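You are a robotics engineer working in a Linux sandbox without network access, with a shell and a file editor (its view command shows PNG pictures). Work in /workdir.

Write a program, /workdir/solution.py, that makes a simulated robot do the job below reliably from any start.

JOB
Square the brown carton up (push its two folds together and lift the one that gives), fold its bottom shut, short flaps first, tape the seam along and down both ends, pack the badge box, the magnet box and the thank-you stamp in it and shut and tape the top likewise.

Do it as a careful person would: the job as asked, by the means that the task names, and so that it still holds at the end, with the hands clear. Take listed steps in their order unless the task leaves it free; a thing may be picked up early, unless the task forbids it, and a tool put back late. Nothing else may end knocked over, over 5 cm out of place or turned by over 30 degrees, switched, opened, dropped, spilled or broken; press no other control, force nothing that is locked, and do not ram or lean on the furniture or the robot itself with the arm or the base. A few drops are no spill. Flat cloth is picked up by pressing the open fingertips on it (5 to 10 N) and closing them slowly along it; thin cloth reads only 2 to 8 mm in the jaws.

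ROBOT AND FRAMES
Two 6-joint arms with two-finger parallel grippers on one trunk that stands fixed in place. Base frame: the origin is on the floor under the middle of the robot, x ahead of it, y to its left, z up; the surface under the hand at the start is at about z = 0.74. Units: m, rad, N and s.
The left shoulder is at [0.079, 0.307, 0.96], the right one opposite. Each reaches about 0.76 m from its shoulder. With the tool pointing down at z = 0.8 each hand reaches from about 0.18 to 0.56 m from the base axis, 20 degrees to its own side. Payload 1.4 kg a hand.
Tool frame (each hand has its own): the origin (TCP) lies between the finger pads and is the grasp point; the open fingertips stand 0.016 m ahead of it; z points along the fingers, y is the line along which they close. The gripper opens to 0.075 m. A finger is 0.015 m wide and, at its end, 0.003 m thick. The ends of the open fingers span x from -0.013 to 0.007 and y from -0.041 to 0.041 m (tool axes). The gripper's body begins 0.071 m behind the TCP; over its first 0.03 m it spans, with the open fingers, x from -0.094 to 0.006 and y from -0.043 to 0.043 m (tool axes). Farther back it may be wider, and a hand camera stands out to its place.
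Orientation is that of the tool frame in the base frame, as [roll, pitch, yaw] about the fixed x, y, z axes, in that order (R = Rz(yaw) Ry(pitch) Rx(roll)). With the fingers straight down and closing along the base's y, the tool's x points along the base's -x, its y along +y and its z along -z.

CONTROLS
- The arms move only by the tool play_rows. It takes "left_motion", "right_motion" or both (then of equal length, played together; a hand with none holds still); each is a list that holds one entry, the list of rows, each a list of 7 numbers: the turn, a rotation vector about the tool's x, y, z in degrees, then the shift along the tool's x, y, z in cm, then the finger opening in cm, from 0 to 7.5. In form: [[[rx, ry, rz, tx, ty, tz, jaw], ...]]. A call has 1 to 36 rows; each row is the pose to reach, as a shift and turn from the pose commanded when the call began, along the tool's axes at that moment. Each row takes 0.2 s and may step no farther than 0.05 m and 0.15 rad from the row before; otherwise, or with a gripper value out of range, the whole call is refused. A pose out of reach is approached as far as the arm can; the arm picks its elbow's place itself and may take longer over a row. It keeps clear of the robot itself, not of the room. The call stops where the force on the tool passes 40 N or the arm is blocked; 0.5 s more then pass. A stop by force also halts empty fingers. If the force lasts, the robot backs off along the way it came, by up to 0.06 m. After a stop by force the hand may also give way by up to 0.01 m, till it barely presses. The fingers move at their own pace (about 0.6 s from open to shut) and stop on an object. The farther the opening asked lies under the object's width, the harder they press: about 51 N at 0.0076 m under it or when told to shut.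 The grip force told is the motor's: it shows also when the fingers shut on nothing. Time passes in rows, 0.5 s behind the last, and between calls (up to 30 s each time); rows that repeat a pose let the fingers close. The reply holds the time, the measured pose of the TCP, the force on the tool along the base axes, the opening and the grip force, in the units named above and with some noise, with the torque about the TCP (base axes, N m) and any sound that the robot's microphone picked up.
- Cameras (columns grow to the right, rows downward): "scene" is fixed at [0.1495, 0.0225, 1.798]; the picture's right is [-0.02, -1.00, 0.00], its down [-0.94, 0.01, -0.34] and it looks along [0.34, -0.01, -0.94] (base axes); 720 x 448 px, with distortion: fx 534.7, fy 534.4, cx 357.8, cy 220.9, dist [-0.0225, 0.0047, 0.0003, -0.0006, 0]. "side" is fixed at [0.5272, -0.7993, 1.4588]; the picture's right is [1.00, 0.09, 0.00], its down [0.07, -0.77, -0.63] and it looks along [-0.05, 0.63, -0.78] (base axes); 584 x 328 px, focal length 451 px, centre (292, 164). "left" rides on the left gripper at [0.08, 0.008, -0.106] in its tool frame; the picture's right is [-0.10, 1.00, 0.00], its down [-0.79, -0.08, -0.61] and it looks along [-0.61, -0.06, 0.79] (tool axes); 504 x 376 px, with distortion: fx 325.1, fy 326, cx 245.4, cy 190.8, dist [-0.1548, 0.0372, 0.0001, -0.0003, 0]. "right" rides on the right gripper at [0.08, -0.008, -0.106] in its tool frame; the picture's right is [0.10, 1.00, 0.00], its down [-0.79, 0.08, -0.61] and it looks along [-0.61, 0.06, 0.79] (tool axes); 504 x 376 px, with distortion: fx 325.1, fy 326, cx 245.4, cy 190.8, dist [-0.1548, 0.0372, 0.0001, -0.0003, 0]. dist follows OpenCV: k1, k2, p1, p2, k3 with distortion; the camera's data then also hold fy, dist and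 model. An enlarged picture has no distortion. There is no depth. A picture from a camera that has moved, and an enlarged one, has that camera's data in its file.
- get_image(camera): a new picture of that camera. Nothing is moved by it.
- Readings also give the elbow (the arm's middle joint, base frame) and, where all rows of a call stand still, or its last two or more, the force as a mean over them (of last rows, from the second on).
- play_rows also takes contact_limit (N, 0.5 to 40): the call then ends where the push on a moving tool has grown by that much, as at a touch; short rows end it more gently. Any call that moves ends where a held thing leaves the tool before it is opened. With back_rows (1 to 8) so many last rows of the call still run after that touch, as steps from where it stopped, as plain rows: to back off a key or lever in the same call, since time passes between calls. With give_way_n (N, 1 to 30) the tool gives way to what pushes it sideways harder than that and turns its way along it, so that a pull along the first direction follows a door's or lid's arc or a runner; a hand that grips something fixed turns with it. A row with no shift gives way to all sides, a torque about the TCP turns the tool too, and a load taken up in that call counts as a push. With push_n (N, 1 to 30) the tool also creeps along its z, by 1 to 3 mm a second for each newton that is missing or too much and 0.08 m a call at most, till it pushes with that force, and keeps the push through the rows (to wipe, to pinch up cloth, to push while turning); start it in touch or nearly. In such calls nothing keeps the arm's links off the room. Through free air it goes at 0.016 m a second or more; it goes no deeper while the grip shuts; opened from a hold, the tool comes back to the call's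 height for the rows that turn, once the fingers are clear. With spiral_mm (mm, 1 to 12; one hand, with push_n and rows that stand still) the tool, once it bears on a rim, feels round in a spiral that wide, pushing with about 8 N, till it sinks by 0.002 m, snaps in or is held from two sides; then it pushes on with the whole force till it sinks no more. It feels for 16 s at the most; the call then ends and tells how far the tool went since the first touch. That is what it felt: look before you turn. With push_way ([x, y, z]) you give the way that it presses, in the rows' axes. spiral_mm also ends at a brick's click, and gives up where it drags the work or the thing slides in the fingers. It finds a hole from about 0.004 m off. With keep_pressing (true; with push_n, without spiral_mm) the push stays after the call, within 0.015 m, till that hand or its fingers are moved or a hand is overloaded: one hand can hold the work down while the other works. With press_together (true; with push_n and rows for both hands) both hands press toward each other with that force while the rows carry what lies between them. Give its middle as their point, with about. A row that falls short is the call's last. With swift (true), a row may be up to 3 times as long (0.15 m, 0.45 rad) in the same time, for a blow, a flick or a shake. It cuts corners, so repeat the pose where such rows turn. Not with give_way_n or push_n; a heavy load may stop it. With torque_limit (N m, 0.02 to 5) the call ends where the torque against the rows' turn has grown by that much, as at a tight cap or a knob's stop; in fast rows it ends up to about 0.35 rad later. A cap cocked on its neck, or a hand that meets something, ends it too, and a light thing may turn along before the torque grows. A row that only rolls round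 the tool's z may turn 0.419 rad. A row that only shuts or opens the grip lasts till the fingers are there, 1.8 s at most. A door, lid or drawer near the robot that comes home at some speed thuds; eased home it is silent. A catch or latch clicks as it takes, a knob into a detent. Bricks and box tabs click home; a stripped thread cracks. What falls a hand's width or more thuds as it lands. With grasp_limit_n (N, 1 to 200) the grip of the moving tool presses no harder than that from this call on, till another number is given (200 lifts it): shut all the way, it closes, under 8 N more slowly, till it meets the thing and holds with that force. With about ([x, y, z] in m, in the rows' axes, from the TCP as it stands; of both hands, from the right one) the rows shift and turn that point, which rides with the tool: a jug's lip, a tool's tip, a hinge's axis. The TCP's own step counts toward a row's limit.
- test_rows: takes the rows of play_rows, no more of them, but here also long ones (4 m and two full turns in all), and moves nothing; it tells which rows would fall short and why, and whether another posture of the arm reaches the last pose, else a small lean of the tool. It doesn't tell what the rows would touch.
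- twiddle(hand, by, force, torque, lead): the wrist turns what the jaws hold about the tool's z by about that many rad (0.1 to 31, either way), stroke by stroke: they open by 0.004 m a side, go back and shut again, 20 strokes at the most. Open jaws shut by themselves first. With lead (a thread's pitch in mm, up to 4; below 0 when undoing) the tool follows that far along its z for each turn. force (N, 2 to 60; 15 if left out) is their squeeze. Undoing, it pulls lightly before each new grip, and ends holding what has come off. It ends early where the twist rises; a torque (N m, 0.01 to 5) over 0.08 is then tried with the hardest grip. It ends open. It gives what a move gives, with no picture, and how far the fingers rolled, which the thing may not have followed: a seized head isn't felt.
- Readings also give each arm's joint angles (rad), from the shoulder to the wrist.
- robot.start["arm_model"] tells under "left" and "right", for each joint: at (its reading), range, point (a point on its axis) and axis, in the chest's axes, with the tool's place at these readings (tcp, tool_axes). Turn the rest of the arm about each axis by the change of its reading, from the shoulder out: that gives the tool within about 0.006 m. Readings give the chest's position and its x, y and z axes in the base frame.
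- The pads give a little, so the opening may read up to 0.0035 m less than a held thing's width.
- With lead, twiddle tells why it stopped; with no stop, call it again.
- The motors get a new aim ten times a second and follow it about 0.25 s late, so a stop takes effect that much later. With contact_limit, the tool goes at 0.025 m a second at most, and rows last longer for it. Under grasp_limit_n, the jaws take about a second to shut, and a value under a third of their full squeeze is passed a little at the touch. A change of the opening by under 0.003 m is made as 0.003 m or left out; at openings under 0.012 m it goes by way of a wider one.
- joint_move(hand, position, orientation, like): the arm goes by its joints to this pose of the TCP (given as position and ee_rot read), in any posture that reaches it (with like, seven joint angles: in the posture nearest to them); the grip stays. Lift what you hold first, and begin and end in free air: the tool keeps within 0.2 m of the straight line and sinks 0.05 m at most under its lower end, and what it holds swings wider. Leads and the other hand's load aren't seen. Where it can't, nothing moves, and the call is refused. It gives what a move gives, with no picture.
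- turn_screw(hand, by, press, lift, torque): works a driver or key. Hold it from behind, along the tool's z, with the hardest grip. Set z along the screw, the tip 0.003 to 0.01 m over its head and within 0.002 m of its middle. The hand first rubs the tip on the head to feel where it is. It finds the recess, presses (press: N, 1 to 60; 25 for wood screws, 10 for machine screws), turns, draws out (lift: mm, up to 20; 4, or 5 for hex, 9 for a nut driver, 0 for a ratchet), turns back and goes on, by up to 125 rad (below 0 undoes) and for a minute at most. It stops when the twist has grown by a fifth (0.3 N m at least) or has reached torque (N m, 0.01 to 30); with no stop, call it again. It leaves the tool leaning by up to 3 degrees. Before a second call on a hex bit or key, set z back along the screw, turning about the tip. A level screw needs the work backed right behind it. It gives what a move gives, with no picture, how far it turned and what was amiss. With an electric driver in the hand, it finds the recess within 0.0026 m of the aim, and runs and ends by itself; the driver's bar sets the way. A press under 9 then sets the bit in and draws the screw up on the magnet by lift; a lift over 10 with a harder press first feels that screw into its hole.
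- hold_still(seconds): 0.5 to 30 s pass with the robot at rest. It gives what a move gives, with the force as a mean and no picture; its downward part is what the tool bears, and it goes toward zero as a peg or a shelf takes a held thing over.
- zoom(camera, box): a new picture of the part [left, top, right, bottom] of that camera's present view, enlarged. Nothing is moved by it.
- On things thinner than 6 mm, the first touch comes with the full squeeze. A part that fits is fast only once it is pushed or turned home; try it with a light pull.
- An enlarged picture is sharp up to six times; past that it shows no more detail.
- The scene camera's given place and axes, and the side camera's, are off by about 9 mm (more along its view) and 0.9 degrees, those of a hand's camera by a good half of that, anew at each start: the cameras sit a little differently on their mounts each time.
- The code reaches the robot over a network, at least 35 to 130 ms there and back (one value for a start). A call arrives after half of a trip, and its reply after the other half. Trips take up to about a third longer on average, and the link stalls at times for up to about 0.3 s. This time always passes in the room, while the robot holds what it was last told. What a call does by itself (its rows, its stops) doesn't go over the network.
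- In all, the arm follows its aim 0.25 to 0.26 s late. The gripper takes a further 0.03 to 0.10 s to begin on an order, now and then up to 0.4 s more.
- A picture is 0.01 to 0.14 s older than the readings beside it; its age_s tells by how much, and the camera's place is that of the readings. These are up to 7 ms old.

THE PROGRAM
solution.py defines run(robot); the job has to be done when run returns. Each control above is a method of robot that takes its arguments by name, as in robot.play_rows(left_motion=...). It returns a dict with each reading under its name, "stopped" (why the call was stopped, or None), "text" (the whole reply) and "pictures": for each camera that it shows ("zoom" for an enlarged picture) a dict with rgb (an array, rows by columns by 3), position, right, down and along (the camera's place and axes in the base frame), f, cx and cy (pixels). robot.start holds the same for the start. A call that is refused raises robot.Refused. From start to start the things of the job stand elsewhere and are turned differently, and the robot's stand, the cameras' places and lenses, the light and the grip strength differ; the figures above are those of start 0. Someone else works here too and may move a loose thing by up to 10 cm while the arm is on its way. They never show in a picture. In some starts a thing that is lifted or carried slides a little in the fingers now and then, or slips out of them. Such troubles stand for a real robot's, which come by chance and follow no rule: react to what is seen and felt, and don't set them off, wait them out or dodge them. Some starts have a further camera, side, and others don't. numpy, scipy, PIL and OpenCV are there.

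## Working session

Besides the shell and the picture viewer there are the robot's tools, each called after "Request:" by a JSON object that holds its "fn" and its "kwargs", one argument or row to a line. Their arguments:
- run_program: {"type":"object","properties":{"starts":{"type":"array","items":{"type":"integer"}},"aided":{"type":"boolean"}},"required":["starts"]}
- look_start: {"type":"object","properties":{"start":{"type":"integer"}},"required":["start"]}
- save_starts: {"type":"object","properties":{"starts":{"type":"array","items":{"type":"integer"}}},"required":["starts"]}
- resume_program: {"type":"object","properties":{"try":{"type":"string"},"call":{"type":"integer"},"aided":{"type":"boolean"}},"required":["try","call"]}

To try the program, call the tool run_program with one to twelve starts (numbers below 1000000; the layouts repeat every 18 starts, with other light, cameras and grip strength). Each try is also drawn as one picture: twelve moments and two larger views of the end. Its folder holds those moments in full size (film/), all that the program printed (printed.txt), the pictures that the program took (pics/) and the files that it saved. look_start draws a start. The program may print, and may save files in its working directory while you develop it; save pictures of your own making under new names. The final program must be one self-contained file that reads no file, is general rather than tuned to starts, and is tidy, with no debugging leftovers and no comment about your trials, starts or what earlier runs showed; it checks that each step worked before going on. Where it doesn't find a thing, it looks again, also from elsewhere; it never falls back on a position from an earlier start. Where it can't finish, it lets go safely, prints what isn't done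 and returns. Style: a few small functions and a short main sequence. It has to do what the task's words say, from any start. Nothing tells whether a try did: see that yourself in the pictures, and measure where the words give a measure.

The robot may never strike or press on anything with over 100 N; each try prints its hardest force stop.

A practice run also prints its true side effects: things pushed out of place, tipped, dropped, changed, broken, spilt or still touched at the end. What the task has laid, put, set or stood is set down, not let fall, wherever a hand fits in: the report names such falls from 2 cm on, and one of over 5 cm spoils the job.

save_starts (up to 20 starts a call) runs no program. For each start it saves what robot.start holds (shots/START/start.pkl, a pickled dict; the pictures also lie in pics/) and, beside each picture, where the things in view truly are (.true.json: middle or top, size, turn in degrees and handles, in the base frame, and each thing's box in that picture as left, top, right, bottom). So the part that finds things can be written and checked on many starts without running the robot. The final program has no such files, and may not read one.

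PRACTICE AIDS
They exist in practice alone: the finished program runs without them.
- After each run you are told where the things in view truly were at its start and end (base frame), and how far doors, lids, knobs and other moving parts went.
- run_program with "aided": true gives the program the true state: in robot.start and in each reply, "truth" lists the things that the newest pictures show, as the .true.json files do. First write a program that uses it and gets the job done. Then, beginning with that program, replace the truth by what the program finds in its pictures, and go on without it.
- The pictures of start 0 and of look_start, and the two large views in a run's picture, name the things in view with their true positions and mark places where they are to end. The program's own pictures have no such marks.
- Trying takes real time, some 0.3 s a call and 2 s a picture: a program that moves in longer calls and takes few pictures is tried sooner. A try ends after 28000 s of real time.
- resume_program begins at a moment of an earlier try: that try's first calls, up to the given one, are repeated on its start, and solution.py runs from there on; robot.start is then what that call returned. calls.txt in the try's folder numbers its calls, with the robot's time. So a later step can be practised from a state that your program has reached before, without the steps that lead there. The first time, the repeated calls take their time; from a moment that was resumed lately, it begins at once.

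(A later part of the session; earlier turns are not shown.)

View /workdir/v/all0.png

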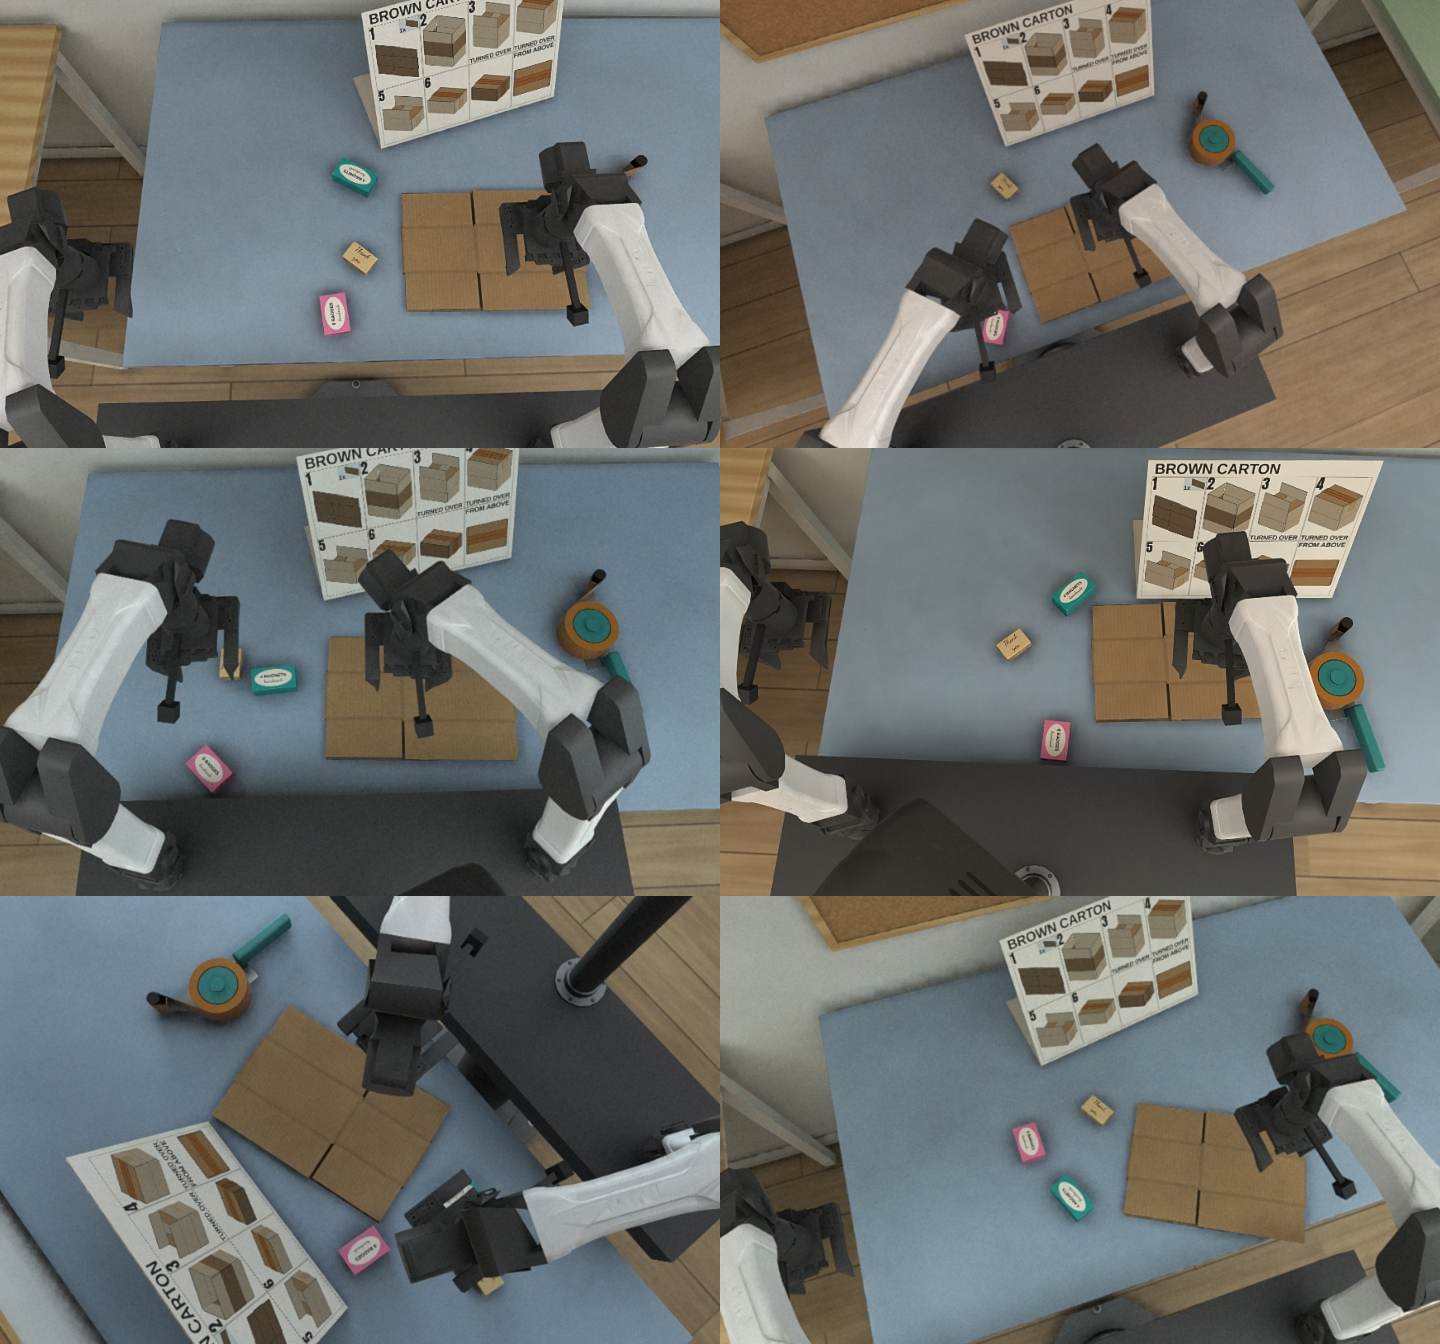

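View /workdir/v/all1.png

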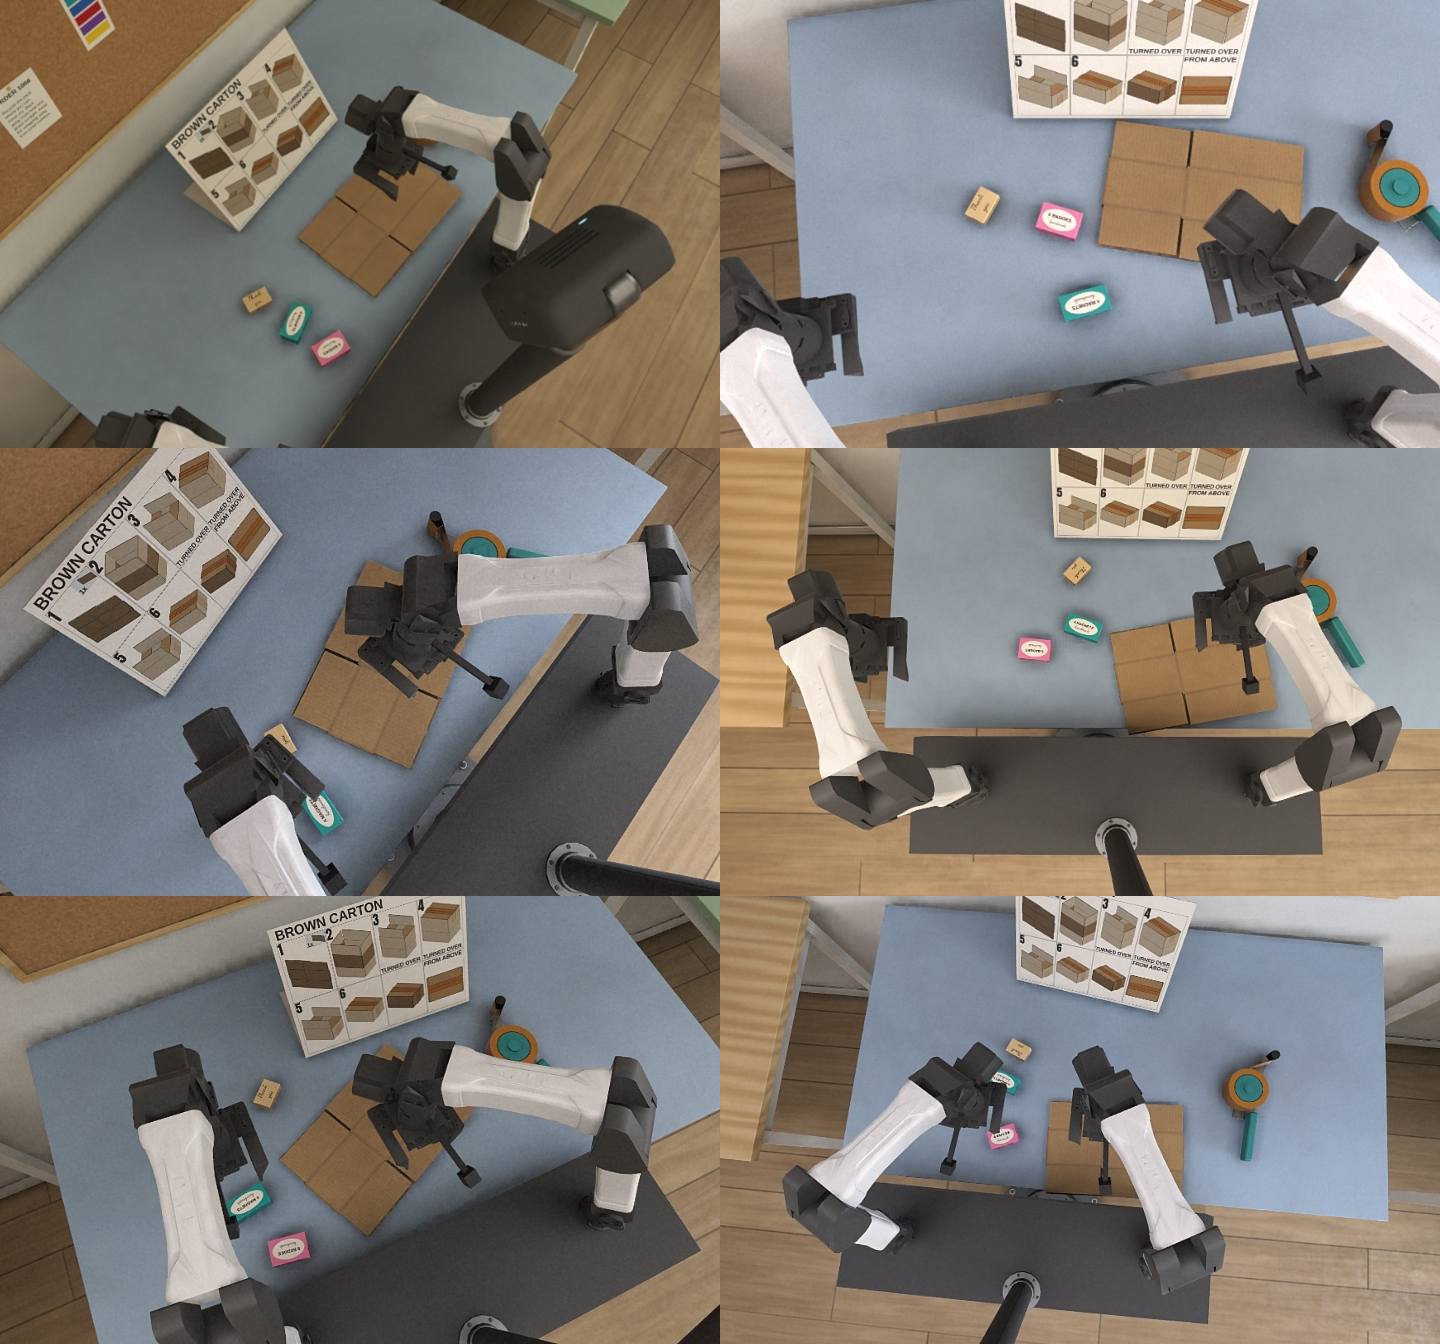

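View /workdir/v/all2.png

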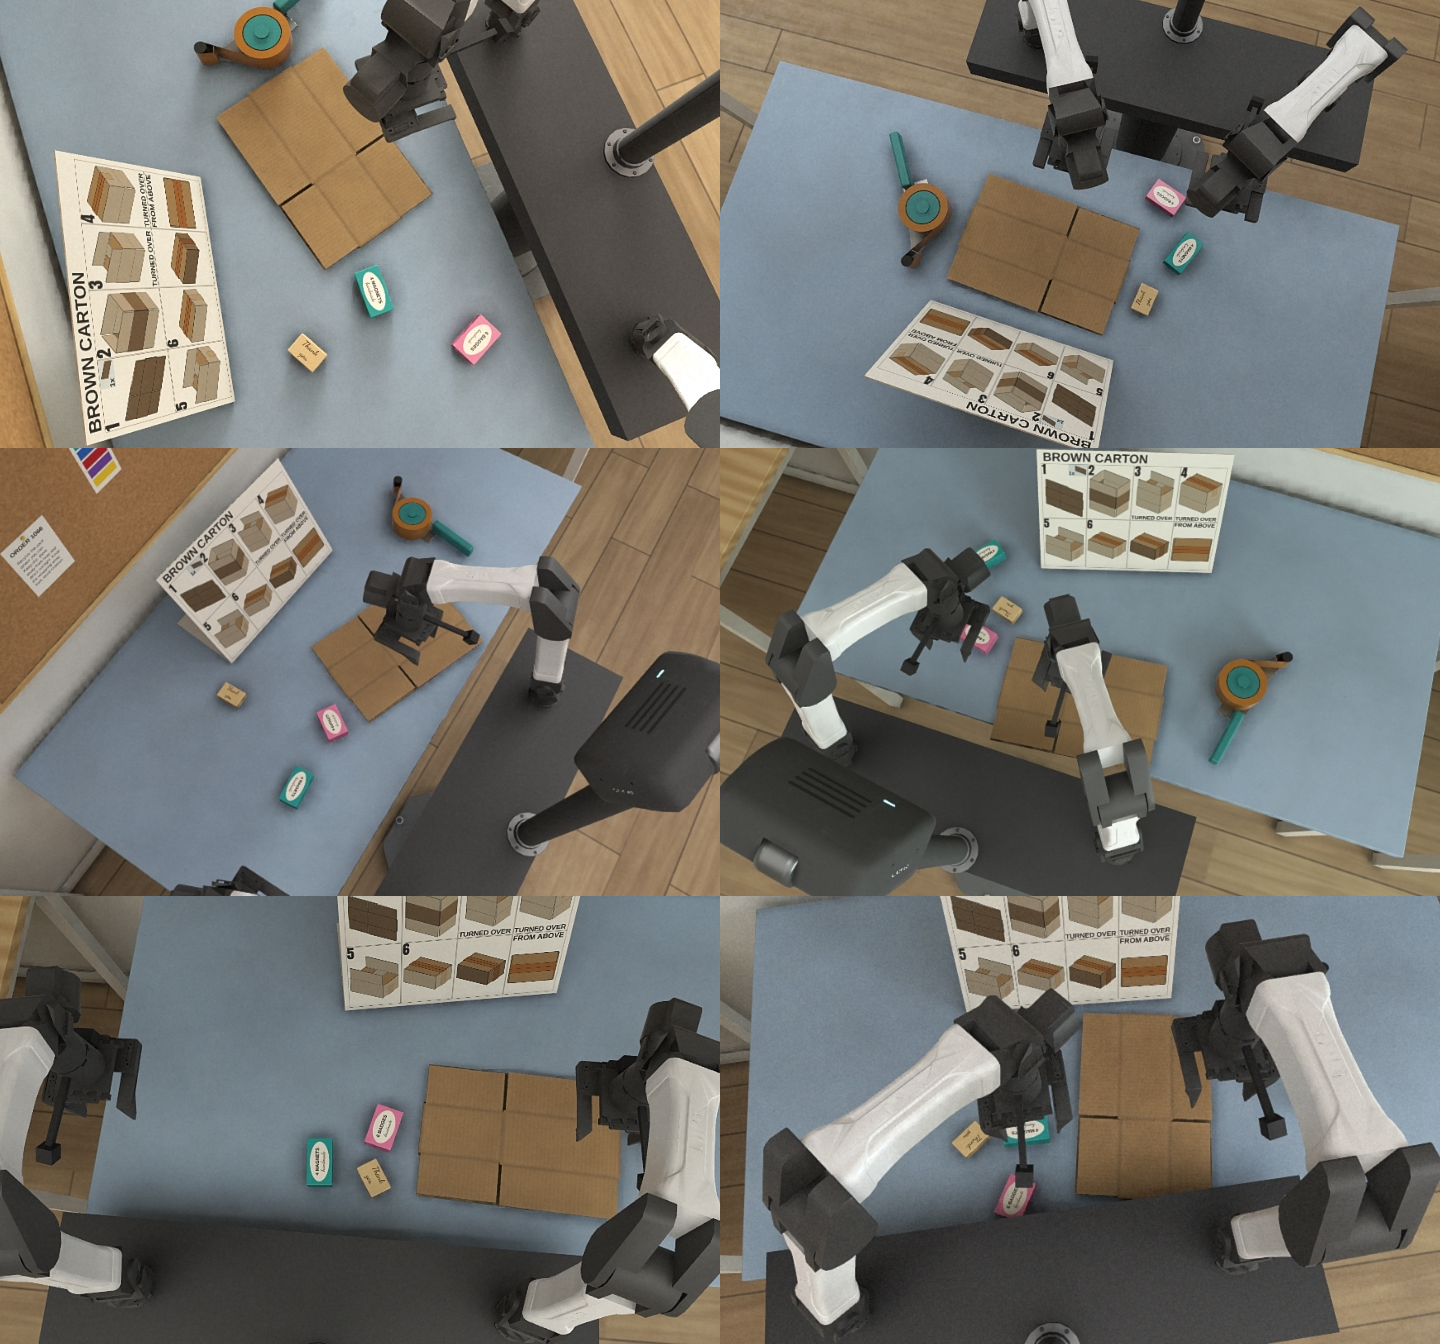

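```bash
cd /workdir; python3 -c "
import json,pickle,numpy as np,glob
np.set_printoptions(precision=3,suppress=True,linewidth=200)
for i in range(18):
    T={}
    for f in glob.glob(f'shots/{i}/pics/*.true.json'):
        for t in json.load(open(f))['things']: T[t['name']]=t
    s=pickle.load(open(f'shots/{i}/start.pkl','rb'))
    print('---',i, list(s['pictures']), s['chest position'], s['pictures']['scene']['position'], s['pictures']['scene']['f'],s['pictures']['scene']['rgb'].shape, s['pictures']['left']['rgb'].shape, s['pictures']['left']['f'])
    print('  L',s['left_position'],s['left_ee_rot'],'R',s['right_position'],s['right_ee_rot'])
    for n in T:
        t=T[n]
        if 'flap' in n: continue
        if 'wall' in n: print('  ',n,t['centre'],t['axis'],t['pivot'],t['now'])
        else: print('  ',n,t.get('centre',t.get('top')),t['size'],t['yaw'],t.get('handles',''),t.get('foot_top_z'))
"
```

```text
--- 0 ['scene', 'right', 'left', 'side'] [-0.0, -0.0002, 0.9599] [0.149 0.022 1.798] 534.7 (448, 720, 3) (376, 504, 3) 325.1
  L [0.2952, 0.4009, 0.9494] [3.131, -0.038, -3.128] R [0.3511, -0.2856, 0.9506] [3.125, 0.005, -3.136]
   badge box [0.318, 0.043, 0.755] [0.075, 0.05, 0.03] 7.0  [0.74, 0.77]
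   brown carton inside [0.403, -0.206, 0.818] [0.208, 0.138] -91.0  None
   magnet box [0.606, -0.003, 0.757] [0.085, 0.045, 0.035] 60.0  [0.74, 0.775]
   thank-you stamp [0.43, -0.009, 0.752] [0.06, 0.04, 0.025] -129.0  [0.74, 0.765]
   brown carton back wall [0.445, -0.357, 0.751] [-1.0, 0.01, 0.0] [0.444, -0.467, 0.749] 178.0
   brown carton right wall [0.445, -0.392, 0.744] [-1.0, 0.01, 0.0] [0.446, -0.317, 0.743] 2.0
   brown carton left wall [0.448, -0.172, 0.748] [-1.0, 0.01, 0.0] [0.447, -0.247, 0.749] 2.0
   teal tape gun [0.487, -0.532, 0.769] [0.307, 0.125, 0.058] -9.0 [[0.392, -0.534, 0.769]] [0.74, 0.798]
--- 1 ['scene', 'right', 'left', 'side'] [0.0001, 0.0001, 0.9599] [ 0.216 -0.083  1.791] 432.8 (448, 720, 3) (376, 504, 3) 325.1
  L [0.2675, 0.0398, 0.9971] [-3.117, -0.003, 3.126] R [0.3311, -0.2163, 0.9501] [3.128, 0.008, -3.131]
   brown carton [0.357, -0.127, 0.742] [0.22, 0.101, 0.004] -89.0  [0.74, 0.743]
   badge box [0.262, 0.081, 0.755] [0.075, 0.05, 0.03] 151.0  [0.74, 0.77]
   brown carton inside [0.312, -0.127, 0.818] [0.208, 0.138] -89.0  None
   magnet box [0.373, 0.115, 0.757] [0.085, 0.045, 0.035] -135.0  [0.74, 0.775]
   thank-you stamp [0.578, -0.041, 0.752] [0.06, 0.04, 0.025] -154.0  [0.74, 0.765]
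   brown carton back wall [0.358, -0.277, 0.751] [-1.0, -0.01, 0.0] [0.359, -0.387, 0.749] 178.0
   brown carton left wall [0.356, -0.092, 0.748] [-1.0, -0.01, 0.0] [0.357, -0.167, 0.749] 2.0
   teal tape gun [0.479, -0.595, 0.769] [0.307, 0.125, 0.058] 20.0 [[0.397, -0.643, 0.769]] [0.74, 0.798]
--- 2 ['scene', 'right', 'left', 'side'] [0.0001, 0.0001, 0.96] [0.067 0.009 1.733] 527.1 (448, 720, 3) (376, 504, 3) 325.1
  L [0.3312, 0.2199, 0.9882] [-3.137, 0.014, 3.131] R [0.3199, -0.0901, 0.9515] [3.119, 0.002, -3.126]
   brown carton [0.365, -0.061, 0.742] [0.22, 0.101, 0.004] -92.0  [0.74, 0.743]
   badge box [0.228, 0.263, 0.755] [0.075, 0.05, 0.03] -136.0  [0.74, 0.77]
   brown carton inside [0.321, -0.06, 0.818] [0.208, 0.138] -92.0  None
   magnet box [0.398, 0.148, 0.757] [0.085, 0.045, 0.035] -85.0  [0.74, 0.775]
   thank-you stamp [0.436, 0.236, 0.752] [0.06, 0.04, 0.025] -2.0  [0.74, 0.765]
   brown carton left wall [0.366, -0.026, 0.748] [-1.0, 0.04, 0.0] [0.364, -0.101, 0.749] 2.0
   brown carton back wall [0.359, -0.211, 0.751] [-1.0, 0.04, 0.0] [0.355, -0.321, 0.749] 178.0
   brown carton right wall [0.358, -0.246, 0.744] [-1.0, 0.04, 0.0] [0.361, -0.171, 0.743] 2.0
   leaflet [0.718, -0.132, 0.873] [0.42, 0.193, 0.265] -77.0  [0.74, 1.005]
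--- 3 ['scene', 'right', 'left', 'side'] [0.0001, -0.0, 0.9599] [ 0.047 -0.065  1.833] 551.7 (448, 720, 3) (376, 504, 3) 325.1
  L [0.2979, 0.3936, 0.9722] [3.133, -0.038, -3.126] R [0.2959, -0.26, 1.001] [3.119, 0.007, -3.138]
   badge box [0.222, -0.019, 0.755] [0.075, 0.05, 0.03] 176.0  [0.74, 0.77]
   brown carton inside [0.354, -0.199, 0.818] [0.208, 0.138] -87.0  None
   magnet box [0.536, -0.042, 0.757] [0.085, 0.045, 0.035] -45.0  [0.74, 0.775]
   thank-you stamp [0.417, 0.077, 0.752] [0.06, 0.04, 0.025] -50.0  [0.74, 0.765]
   brown carton back wall [0.407, -0.346, 0.751] [-1.0, -0.06, 0.0] [0.414, -0.456, 0.749] 178.0
   brown carton left wall [0.396, -0.161, 0.748] [-1.0, -0.06, 0.0] [0.401, -0.236, 0.749] 2.0
   brown carton right wall [0.409, -0.381, 0.744] [-1.0, -0.06, 0.0] [0.405, -0.306, 0.743] 2.0
   teal tape gun [0.329, -0.584, 0.769] [0.307, 0.125, 0.058] 15.0 [[0.243, -0.624, 0.769]] [0.74, 0.798]
--- 4 ['scene', 'right', 'left', 'side'] [-0.0001, 0.0, 0.96] [0.493 0.058 1.732] 542.9 (448, 720, 3) (376, 504, 3) 325.1
  L [0.3604, 0.1639, 0.9495] [-3.137, 0.012, 3.132] R [0.2584, -0.0766, 1.0101] [3.12, -0.002, -3.117]
   brown carton [0.392, -0.045, 0.742] [0.22, 0.101, 0.004] -72.0  [0.74, 0.743]
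   badge box [0.528, 0.114, 0.755] [0.075, 0.05, 0.03] -4.0  [0.74, 0.77]
   brown carton inside [0.35, -0.058, 0.818] [0.208, 0.138] -72.0  None
   magnet box [0.347, 0.152, 0.757] [0.085, 0.045, 0.035] -2.0  [0.74, 0.775]
   thank-you stamp [0.393, 0.279, 0.752] [0.06, 0.04, 0.025] 84.0  [0.74, 0.765]
   brown carton left wall [0.381, -0.011, 0.748] [-0.95, -0.31, 0.0] [0.404, -0.083, 0.749] 2.0
   brown carton back wall [0.438, -0.188, 0.751] [-0.95, -0.31, 0.0] [0.471, -0.292, 0.749] 178.0
   leaflet [0.705, -0.039, 0.873] [0.42, 0.193, 0.265] -91.0  [0.74, 1.005]
   teal tape gun [0.397, -0.436, 0.769] [0.307, 0.125, 0.058] 2.0 [[0.304, -0.457, 0.769]] [0.74, 0.798]
--- 5 ['scene', 'right', 'left', 'side'] [0.0001, -0.0002, 0.9599] [0.204 0.084 1.812] 523.5 (448, 720, 3) (376, 504, 3) 325.1
  L [0.3803, 0.438, 0.9509] [3.114, 0.017, -3.124] R [0.3418, -0.3365, 0.9502] [-3.123, 0.01, -3.119]
   badge box [0.568, 0.063, 0.755] [0.075, 0.05, 0.03] -179.0  [0.74, 0.77]
   brown carton inside [0.39, -0.209, 0.818] [0.208, 0.138] -117.0  None
   magnet box [0.428, 0.013, 0.757] [0.085, 0.045, 0.035] 23.0  [0.74, 0.775]
   thank-you stamp [0.595, -0.097, 0.752] [0.06, 0.04, 0.025] -149.0  [0.74, 0.765]
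   brown carton back wall [0.362, -0.363, 0.751] [-0.89, 0.45, 0.0] [0.312, -0.461, 0.749] 178.0
   brown carton right wall [0.346, -0.395, 0.744] [-0.89, 0.45, 0.0] [0.38, -0.328, 0.743] 2.0
   brown carton left wall [0.446, -0.198, 0.748] [-0.89, 0.45, 0.0] [0.412, -0.265, 0.749] 2.0
   teal tape gun [0.556, -0.662, 0.769] [0.307, 0.125, 0.058] 19.0 [[0.474, -0.709, 0.769]] [0.74, 0.798]
--- 6 ['scene', 'right', 'left', 'side'] [-0.0001, 0.0001, 0.96] [0.038 0.3   2.104] 590.6 (448, 720, 3) (376, 504, 3) 325.1
  L [0.2946, 0.4012, 0.971] [3.138, -0.037, -3.128] R [0.3339, -0.2794, 0.9714] [3.12, 0.012, -3.133]
   brown carton [0.393, -0.212, 0.742] [0.22, 0.101, 0.004] -94.0  [0.74, 0.743]
   badge box [0.285, 0.066, 0.755] [0.075, 0.05, 0.03] 67.0  [0.74, 0.77]
   brown carton inside [0.348, -0.209, 0.818] [0.208, 0.138] -94.0  None
   magnet box [0.387, 0.064, 0.757] [0.085, 0.045, 0.035] 105.0  [0.74, 0.775]
   thank-you stamp [0.496, 0.074, 0.752] [0.06, 0.04, 0.025] -113.0  [0.74, 0.765]
   brown carton back wall [0.383, -0.361, 0.751] [-1.0, 0.07, 0.0] [0.375, -0.471, 0.749] 178.0
   brown carton left wall [0.395, -0.177, 0.748] [-1.0, 0.07, 0.0] [0.39, -0.252, 0.749] 2.0
   teal tape gun [0.404, -0.586, 0.769] [0.307, 0.125, 0.058] 10.0 [[0.315, -0.619, 0.769]] [0.74, 0.798]
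   leaflet [0.749, -0.25, 0.873] [0.42, 0.193, 0.265] -90.0  [0.74, 1.005]
--- 7 ['scene', 'right', 'left', 'side'] [-0.0, -0.0, 0.9599] [0.228 0.148 1.798] 590.6 (448, 720, 3) (376, 504, 3) 325.1
  L [0.2572, 0.4658, 0.9857] [-3.136, -0.021, -3.131] R [0.2504, -0.108, 1.0216] [3.119, 0.0, -3.131]
   brown carton [0.508, -0.085, 0.742] [0.22, 0.101, 0.004] -108.0  [0.74, 0.743]
   badge box [0.475, 0.119, 0.755] [0.075, 0.05, 0.03] -116.0  [0.74, 0.77]
   brown carton inside [0.466, -0.071, 0.818] [0.208, 0.138] -108.0  None
   magnet box [0.32, 0.097, 0.757] [0.085, 0.045, 0.035] 96.0  [0.74, 0.775]
   thank-you stamp [0.527, 0.254, 0.752] [0.06, 0.04, 0.025] -36.0  [0.74, 0.765]
   brown carton back wall [0.462, -0.227, 0.751] [-0.95, 0.31, 0.0] [0.428, -0.332, 0.749] 178.0
   brown carton left wall [0.519, -0.052, 0.748] [-0.95, 0.31, 0.0] [0.496, -0.123, 0.749] 2.0
--- 8 ['scene', 'right', 'left', 'side'] [0.0, 0.0001, 0.9599] [0.281 0.146 1.697] 499.2 (448, 720, 3) (376, 504, 3) 325.1
  L [0.3387, 0.2098, 0.9803] [3.135, 0.019, 3.133] R [0.3239, -0.0827, 0.9515] [3.14, 0.016, -3.121]
   brown carton [0.396, -0.049, 0.742] [0.22, 0.101, 0.004] -75.0  [0.74, 0.743]
   badge box [0.437, 0.274, 0.755] [0.075, 0.05, 0.03] -1.0  [0.74, 0.77]
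   brown carton inside [0.353, -0.06, 0.818] [0.208, 0.138] -75.0  None
   magnet box [0.332, 0.185, 0.757] [0.085, 0.045, 0.035] -15.0  [0.74, 0.775]
   thank-you stamp [0.47, 0.141, 0.752] [0.06, 0.04, 0.025] -20.0  [0.74, 0.765]
   brown carton left wall [0.387, -0.015, 0.748] [-0.97, -0.26, 0.0] [0.406, -0.087, 0.749] 2.0
   brown carton back wall [0.435, -0.193, 0.751] [-0.97, -0.26, 0.0] [0.464, -0.3, 0.749] 178.0
   teal tape gun [0.378, -0.427, 0.769] [0.307, 0.125, 0.058] 25.0 [[0.3, -0.482, 0.769]] [0.74, 0.798]
--- 9 ['scene', 'right', 'left', 'side'] [0.0001, -0.0, 0.9598] [0.211 0.077 1.792] 442.5 (448, 720, 3) (376, 504, 3) 325.1
  L [0.2766, 0.4395, 1.0064] [3.135, -0.024, -3.128] R [0.3436, -0.1981, 0.9501] [3.133, 0.014, -3.131]
   badge box [0.369, 0.185, 0.755] [0.075, 0.05, 0.03] 85.0  [0.74, 0.77]
   brown carton inside [0.264, -0.132, 0.818] [0.208, 0.138] -80.0  None
   magnet box [0.422, 0.069, 0.757] [0.085, 0.045, 0.035] -109.0  [0.74, 0.775]
   thank-you stamp [0.566, 0.084, 0.752] [0.06, 0.04, 0.025] 137.0  [0.74, 0.765]
   brown carton back wall [0.334, -0.271, 0.751] [-0.98, -0.18, 0.0] [0.353, -0.38, 0.749] 178.0
   brown carton right wall [0.34, -0.306, 0.744] [-0.98, -0.18, 0.0] [0.327, -0.232, 0.743] 2.0
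   brown carton left wall [0.301, -0.089, 0.748] [-0.98, -0.18, 0.0] [0.314, -0.163, 0.749] 2.0
   teal tape gun [0.456, -0.505, 0.769] [0.307, 0.125, 0.058] 28.0 [[0.382, -0.564, 0.769]] [0.74, 0.798]
   leaflet [0.751, -0.069, 0.873] [0.42, 0.193, 0.265] -91.0  [0.74, 1.005]
--- 10 ['scene', 'right', 'left', 'side'] [0.0001, -0.0001, 0.96] [0.123 0.169 1.746] 486.1 (448, 720, 3) (376, 504, 3) 325.1
  L [0.3331, 0.2685, 1.0208] [-3.138, 0.018, 3.134] R [0.2677, -0.0245, 0.9526] [3.12, -0.007, -3.121]
   brown carton [0.362, 0.053, 0.742] [0.22, 0.101, 0.004] -65.0  [0.74, 0.743]
   badge box [0.246, 0.251, 0.755] [0.075, 0.05, 0.03] 80.0  [0.74, 0.77]
   brown carton inside [0.321, 0.034, 0.818] [0.208, 0.138] -65.0  None
   magnet box [0.365, 0.293, 0.757] [0.085, 0.045, 0.035] 99.0  [0.74, 0.775]
   thank-you stamp [0.577, 0.172, 0.752] [0.06, 0.04, 0.025] -45.0  [0.74, 0.765]
   brown carton left wall [0.347, 0.085, 0.748] [-0.91, -0.42, 0.0] [0.379, 0.017, 0.749] 2.0
   brown carton back wall [0.425, -0.083, 0.751] [-0.91, -0.42, 0.0] [0.472, -0.182, 0.749] 178.0
   teal tape gun [0.409, -0.388, 0.769] [0.307, 0.125, 0.058] 14.0 [[0.323, -0.427, 0.769]] [0.74, 0.798]
--- 11 ['scene', 'right', 'left', 'side'] [-0.0, 0.0001, 0.96] [ 0.248 -0.11   1.775] 375.4 (448, 720, 3) (376, 504, 3) 325.1
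  L [0.31, 0.1198, 0.9506] [-3.119, 0.007, 3.126] R [0.3028, -0.1364, 0.9948] [3.123, 0.002, -3.124]
   brown carton [0.303, -0.123, 0.742] [0.22, 0.101, 0.004] -87.0  [0.74, 0.743]
   badge box [0.312, 0.106, 0.755] [0.075, 0.05, 0.03] -67.0  [0.74, 0.77]
   brown carton inside [0.258, -0.126, 0.818] [0.208, 0.138] -87.0  None
   magnet box [0.463, 0.123, 0.757] [0.085, 0.045, 0.035] 70.0  [0.74, 0.775]
   thank-you stamp [0.556, 0.092, 0.752] [0.06, 0.04, 0.025] 66.0  [0.74, 0.765]
   brown carton left wall [0.301, -0.088, 0.748] [-1.0, -0.05, 0.0] [0.305, -0.163, 0.749] 2.0
   brown carton back wall [0.31, -0.273, 0.751] [-1.0, -0.05, 0.0] [0.316, -0.383, 0.749] 178.0
--- 12 ['scene', 'right', 'left', 'side'] [-0.0001, 0.0, 0.96] [0.513 0.118 1.833] 590.6 (448, 720, 3) (376, 504, 3) 325.1
  L [0.3509, 0.4907, 0.9524] [3.138, 0.021, -3.127] R [0.2899, -0.1633, 1.0239] [3.119, -0.002, -3.129]
   brown carton [0.426, -0.145, 0.742] [0.22, 0.101, 0.004] -75.0  [0.74, 0.743]
   badge box [0.31, 0.207, 0.755] [0.075, 0.05, 0.03] 26.0  [0.74, 0.77]
   brown carton inside [0.383, -0.156, 0.818] [0.208, 0.138] -75.0  None
   magnet box [0.451, 0.061, 0.757] [0.085, 0.045, 0.035] 89.0  [0.74, 0.775]
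   thank-you stamp [0.601, 0.12, 0.752] [0.06, 0.04, 0.025] 119.0  [0.74, 0.765]
   brown carton left wall [0.418, -0.111, 0.748] [-0.97, -0.25, 0.0] [0.437, -0.183, 0.749] 2.0
   brown carton back wall [0.465, -0.29, 0.751] [-0.97, -0.25, 0.0] [0.492, -0.396, 0.749] 178.0
   teal tape gun [0.445, -0.499, 0.769] [0.307, 0.125, 0.058] 24.0 [[0.366, -0.553, 0.769]] [0.74, 0.798]
--- 13 ['scene', 'right', 'left', 'side'] [-0.0001, -0.0001, 0.96] [ 0.653 -0.06   2.047] 590.6 (448, 720, 3) (376, 504, 3) 325.1
  L [0.3078, 0.1375, 1.0063] [-3.141, 0.028, 3.128] R [0.3033, -0.1347, 1.0027] [3.119, 0.002, -3.124]
   brown carton [0.513, -0.088, 0.742] [0.22, 0.101, 0.004] -95.0  [0.74, 0.743]
   badge box [0.316, 0.066, 0.755] [0.075, 0.05, 0.03] -110.0  [0.74, 0.77]
   brown carton inside [0.469, -0.085, 0.818] [0.208, 0.138] -95.0  None
   magnet box [0.428, 0.133, 0.757] [0.085, 0.045, 0.035] -24.0  [0.74, 0.775]
   thank-you stamp [0.549, 0.076, 0.752] [0.06, 0.04, 0.025] 171.0  [0.74, 0.765]
   brown carton back wall [0.501, -0.238, 0.751] [-1.0, 0.08, 0.0] [0.492, -0.347, 0.749] 178.0
   brown carton left wall [0.516, -0.053, 0.748] [-1.0, 0.08, 0.0] [0.51, -0.128, 0.749] 2.0
   brown carton right wall [0.498, -0.273, 0.744] [-1.0, 0.08, 0.0] [0.504, -0.198, 0.743] 2.0
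--- 14 ['scene', 'right', 'left', 'side'] [0.0, -0.0, 0.96] [0.169 0.306 2.117] 590.6 (448, 720, 3) (376, 504, 3) 325.1
  L [0.2898, 0.4176, 0.9488] [-3.129, -0.031, -3.129] R [0.3339, -0.2135, 0.951] [3.131, 0.018, -3.131]
   badge box [0.451, -0.01, 0.755] [0.075, 0.05, 0.03] -33.0  [0.74, 0.77]
   brown carton inside [0.414, -0.192, 0.818] [0.208, 0.138] -112.0  None
   magnet box [0.436, 0.163, 0.757] [0.085, 0.045, 0.035] 96.0  [0.74, 0.775]
   thank-you stamp [0.701, 0.06, 0.752] [0.06, 0.04, 0.025] -178.0  [0.74, 0.765]
   brown carton left wall [0.469, -0.175, 0.748] [-0.93, 0.37, 0.0] [0.441, -0.245, 0.749] 2.0
   brown carton back wall [0.4, -0.347, 0.751] [-0.93, 0.37, 0.0] [0.36, -0.449, 0.749] 178.0
--- 15 ['scene', 'right', 'left', 'side'] [0.0001, -0.0002, 0.9599] [ 0.036 -0.235  2.074] 590.6 (448, 720, 3) (376, 504, 3) 325.1
  L [0.3073, 0.1294, 0.9505] [-3.117, 0.003, 3.13] R [0.3033, -0.1233, 0.9517] [3.14, -0.03, -3.133]
   brown carton [0.33, -0.055, 0.742] [0.22, 0.101, 0.004] -84.0  [0.74, 0.743]
   badge box [0.413, 0.148, 0.755] [0.075, 0.05, 0.03] 78.0  [0.74, 0.77]
   brown carton inside [0.286, -0.06, 0.818] [0.208, 0.138] -84.0  None
   magnet box [0.611, 0.204, 0.757] [0.085, 0.045, 0.035] 142.0  [0.74, 0.775]
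   thank-you stamp [0.498, 0.107, 0.752] [0.06, 0.04, 0.025] 74.0  [0.74, 0.765]
   brown carton left wall [0.326, -0.02, 0.748] [-0.99, -0.11, 0.0] [0.334, -0.095, 0.749] 2.0
   brown carton back wall [0.346, -0.204, 0.751] [-0.99, -0.11, 0.0] [0.358, -0.313, 0.749] 178.0
   brown carton right wall [0.35, -0.239, 0.744] [-0.99, -0.11, 0.0] [0.342, -0.164, 0.743] 2.0
--- 16 ['scene', 'right', 'left', 'side'] [0.0001, 0.0001, 0.96] [ 0.144 -0.041  1.808] 590.6 (448, 720, 3) (376, 504, 3) 325.1
  L [0.3131, 0.3527, 0.9505] [3.131, -0.037, -3.131] R [0.3388, -0.4083, 0.9512] [-3.126, 0.008, -3.133]
   brown carton [0.371, -0.258, 0.742] [0.22, 0.101, 0.004] -92.0  [0.74, 0.743]
   badge box [0.366, -0.077, 0.755] [0.075, 0.05, 0.03] -15.0  [0.74, 0.77]
   brown carton inside [0.326, -0.256, 0.818] [0.208, 0.138] -92.0  None
   magnet box [0.292, 0.034, 0.757] [0.085, 0.045, 0.035] 5.0  [0.74, 0.775]
   thank-you stamp [0.272, -0.066, 0.752] [0.06, 0.04, 0.025] -148.0  [0.74, 0.765]
   brown carton back wall [0.365, -0.407, 0.751] [-1.0, 0.04, 0.0] [0.36, -0.517, 0.749] 178.0
   brown carton right wall [0.363, -0.443, 0.744] [-1.0, 0.04, 0.0] [0.366, -0.368, 0.743] 2.0
   brown carton left wall [0.372, -0.223, 0.748] [-1.0, 0.04, 0.0] [0.369, -0.297, 0.749] 2.0
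   teal tape gun [0.385, -0.61, 0.769] [0.307, 0.125, 0.058] 9.0 [[0.295, -0.643, 0.769]] [0.74, 0.798]
--- 17 ['scene', 'right', 'left', 'side'] [0.0, 0.0001, 0.96] [ 0.086 -0.076  1.703] 512.3 (448, 720, 3) (376, 504, 3) 325.1
  L [0.2728, -0.0194, 0.9544] [-3.126, 0.016, 3.122] R [0.2724, -0.2886, 0.9992] [3.133, 0.017, -3.136]
   badge box [0.206, 0.041, 0.755] [0.075, 0.05, 0.03] -30.0  [0.74, 0.77]
   brown carton inside [0.273, -0.254, 0.818] [0.208, 0.138] -11.0  None
   magnet box [0.327, 0.009, 0.757] [0.085, 0.045, 0.035] 89.0  [0.74, 0.775]
   thank-you stamp [0.327, 0.112, 0.752] [0.06, 0.04, 0.025] 128.0  [0.74, 0.765]
   brown carton left wall [0.247, -0.204, 0.748] [-0.19, -0.98, 0.0] [0.321, -0.218, 0.749] 2.0
   brown carton back wall [0.429, -0.238, 0.751] [-0.19, -0.98, 0.0] [0.537, -0.259, 0.749] 178.0
   teal tape gun [0.433, -0.545, 0.769] [0.307, 0.125, 0.058] -8.0 [[0.338, -0.549, 0.769]] [0.74, 0.798]
   leaflet [0.68, -0.115, 0.873] [0.42, 0.193, 0.265] -94.0  [0.74, 1.005]
```

```bash
cd /workdir; cat > solution.py <<'EOF'
import numpy as np
from PIL import Image
def run(robot):
    print([m for m in dir(robot) if not m.startswith('_')])
    r=robot.get_image(camera='scene')
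    print(r['text'])
    print(r.keys())
    for i,b in enumerate([[30,130,250,448],[60,150,220,300],[40,290,240,448],[180,0,320,90],[200,40,440,280]]):
        r=robot.zoom(camera='scene',box=b)
        p=r['pictures']['zoom']
        print({k:(v.shape if k=='rgb' else v) for k,v in p.items()})
    for i,b in enumerate([[0,0,584,328]]):
        r=robot.get_image(camera='side')
    print(r.get('truth'))
EOF
python3 -c "
import sys
for m in ['numpy','scipy','PIL','cv2','matplotlib','numba','torch','sklearn','skimage']:
    try:
        mm=__import__(m); print(m,mm.__version__)
    except Exception as e: print(m,'no')
"; which gcc g++ cc
```

```text
numpy 2.3.5
scipy 1.16.1
PIL 12.3.0
cv2 4.12.0
matplotlib no
numba no
torch no
sklearn no
skimage nowhich: no gcc in (/usr/local/sbin:/usr/local/bin:/usr/sbin:/usr/bin:/sbin:/bin)
which: no g++ in (/usr/local/sbin:/usr/local/bin:/usr/sbin:/usr/bin:/sbin:/bin)
which: no cc in (/usr/local/sbin:/usr/local/bin:/usr/sbin:/usr/bin:/sbin:/bin)
```

Request:
{"fn": "run_program", "kwargs": {
  "starts": [12],
  "aided": true
}}

```text
start 12: the program ran to its end; ended at 1 s after 7 calls; force stops 0; side effects: none; picture: runs/002_start12/film.png
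truly, at the start (base frame, m): brown carton middle [0.426, -0.145, 0.742], turned -75.0 degrees; badge box middle [0.31, 0.207, 0.755], turned 26.0 degrees; brown carton inside top [0.383, -0.156, 0.818], turned -75.0 degrees; magnet box middle [0.451, 0.061, 0.757], turned 89.0 degrees; thank-you stamp middle [0.601, 0.12, 0.752], turned 119.0 degrees; brown carton left bottom flap middle [0.335, -0.132, 0.748], turned to 0.0 degrees (shut 90.0, open 0.0); brown carton front bottom flap middle [0.341, -0.167, 0.742], turned to 0.0 degrees (shut 90.0, open 0.0); brown carton left wall middle [0.418, -0.111, 0.748], turned to 2.0 degrees (shut 90.0, open 0.0); brown carton back bottom flap middle [0.379, -0.312, 0.751], turned to 0.0 degrees (shut 90.0, open 0.0); brown carton back wall middle [0.465, -0.29, 0.751], turned to 178.0 degrees (shut 90.0, open 0.0); brown carton left top flap middle [0.5, -0.089, 0.748], turned to 0.0 degrees (shut 90.0, open 0.0); brown carton front top flap middle [0.512, -0.122, 0.742], turned to 0.0 degrees (shut 90.0, open 0.0); brown carton back top flap middle [0.55, -0.267, 0.751], turned to 0.0 degrees (shut 90.0, open 0.0); teal tape gun middle [0.445, -0.499, 0.769], turned 24.0 degrees
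truly, at the end (base frame, m): brown carton middle [0.426, -0.145, 0.742], turned -75.0 degrees; badge box middle [0.31, 0.207, 0.755], turned 26.0 degrees; brown carton inside top [0.383, -0.156, 0.818], turned -75.0 degrees; magnet box middle [0.451, 0.061, 0.757], turned 89.0 degrees; thank-you stamp middle [0.601, 0.12, 0.752], turned 119.0 degrees; brown carton left bottom flap middle [0.335, -0.132, 0.748], turned to 0.0 degrees (shut 90.0, open 0.0); brown carton front bottom flap middle [0.341, -0.167, 0.742], turned to 0.0 degrees (shut 90.0, open 0.0); brown carton left wall middle [0.418, -0.111, 0.748], turned to 2.0 degrees (shut 90.0, open 0.0); brown carton back bottom flap middle [0.379, -0.312, 0.751], turned to 0.0 degrees (shut 90.0, open 0.0); brown carton back wall middle [0.465, -0.29, 0.751], turned to 178.0 degrees (shut 90.0, open 0.0); brown carton left top flap middle [0.5, -0.089, 0.748], turned to 0.0 degrees (shut 90.0, open 0.0); brown carton front top flap middle [0.512, -0.122, 0.742], turned to 0.0 degrees (shut 90.0, open 0.0); brown carton back top flap middle [0.55, -0.267, 0.751], turned to 0.0 degrees (shut 90.0, open 0.0); teal tape gun middle [0.445, -0.499, 0.769], turned 24.0 degrees
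truly, parts that move: brown carton left bottom flap turns from 90 (shut) to 0 (open) degrees: 0 at the start, 0 to 0 on the way, 0 at the end; brown carton front bottom flap turns from 90 (shut) to 0 (open) degrees: 0 at the start, 0 to 0 on the way, 0 at the end; brown carton left wall turns from 90 (shut) to 0 (open) degrees: 2 at the start, 2 to 2 on the way, 2 at the end; brown carton back bottom flap turns from 90 (shut) to 0 (open) degrees: 0 at the start, 0 to 0 on the way, 0 at the end; brown carton back wall turns from 90 (shut) to 0 (open) degrees: 178 at the start, 178 to 178 on the way, 178 at the end; brown carton left top flap turns from 90 (shut) to 0 (open) degrees: 0 at the start, 0 to 0 on the way, 0 at the end; brown carton front top flap turns from 90 (shut) to 0 (open) degrees: 0 at the start, 0 to 0 on the way, 0 at the end; brown carton back top flap turns from 90 (shut) to 0 (open) degrees: 0 at the start, 0 to 0 on the way, 0 at the end
'tilt': 0, 'foot_top_z': [0.74, 0.743]}, {'name': 'badge box', 'centre': [0.31, 0.207, 0.755], 'size': [0.075, 0.05, 0.03], 'yaw': 26.0, 'tilt': 0, 'foot_top_z': [0.74, 0.77]}, {'name': 'brown carton inside', 'top': [0.383, -0.156, 0.818], 'size': [0.208, 0.138], 'yaw': -75.0}, {'name': 'magnet box', 'centre': [0.451, 0.061, 0.757], 'size': [0.085, 0.045, 0.035], 'yaw': 89.0, 'tilt': 0, 'foot_top_z': [0.74, 0.775]}, {'name': 'thank-you stamp', 'centre': [0.601, 0.12, 0.752], 'size': [0.06, 0.04, 0.025], 'yaw': 119.0, 'tilt': 0, 'foot_top_z': [0.74, 0.765]}, {'name': 'brown carton left bottom flap', 'centre': [0.335, -0.132, 0.748], 'handles': [[0.313, -0.163, 0.749]], 'moves': 'turns', 'axis': [0.25, -0.97, 0.03], 'pivot': [0.372, -0.123, 0.748], 'now': 0.0, 'shut_open': [90.0, 0.0]}, {'name': 'brown carton front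 bottom flap', 'centre': [0.341, -0.167, 0.742], 'handles': [[0.303, -0.14, 0.742]], 'moves': 'turns', 'axis': [-0.25, 0.97, 0.0], 'pivot': [0.377, -0.158, 0.742], 'now': 0.0, 'shut_open': [90.0, 0.0]}, {'name': 'brown carton left wall', 'centre': [0.418, -0.111, 0.748], 'moves': 'turns', 'axis': [-0.97, -0.25, 0.0], 'pivot': [0.437, -0.183, 0.749], 'now': 2.0, 'shut_open': [90.0, 0.0]}, {'name': 'brown carton back bottom flap', 'centre': [0.379, -0.312, 0.751], 'handles': [[0.359, -0.354, 0.751]], 'moves': 'turns', 'axis': [0.25, -0.97, 0.0], 'pivot': [0.416, -0.303, 0.751], 'now': 0.0, 'shut_open': [90.0, 0.0]}, {'name': 'brown carton back wall', 'centre': [0.465, -0.29, 0.751], 'moves': 'turns', 'axis': [-0.97, -0.25, 0.0], 'pivot': [0.492, -0.396, 0.749], 'now': 178.0, 'shut_open': [90.0, 0.0]}, {'name': 'brown carton left top flap', 'centre': [0.5, -0.089, 0.748], 'handles': [[0.528, -0.082, 0.748]], 'moves': 'turns', 'axis': [-0.25, 0.97, -0.03], 'pivot': [0.463, -0.099, 0.748], 'now': 0.0, 'shut_open': [90.0, 0.0]}, {'name': 'brown carton front top flap', 'centre': [0.512, -0.122, 0.742], 'handles': [[0.541, -0.115, 0.742]], 'moves': 'turns', 'axis': [0.25, -0.97, 0.0], 'pivot': [0.475, -0.132, 0.742], 'now': 0.0, 'shut_open': [90.0, 0.0]}, {'name': 'brown carton back top flap', 'centre': [0.55, -0.267, 0.751], 'handles': [[0.579, -0.26, 0.751]], 'moves': 'turns', 'axis': [-0.25, 0.97, 0.0], 'pivot': [0.513, -0.277, 0.751], 'now': 0.0, 'shut_open': [90.0, 0.0]}, {'name': 'teal tape gun', 'centre': [0.445, -0.499, 0.769], 'size': [0.307, 0.125, 0.058], 'yaw': 24.0, 'tilt': 0, 'foot_top_z': [0.74, 0.798], 'handles': [[0.366, -0.553, 0.769]]}]
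```

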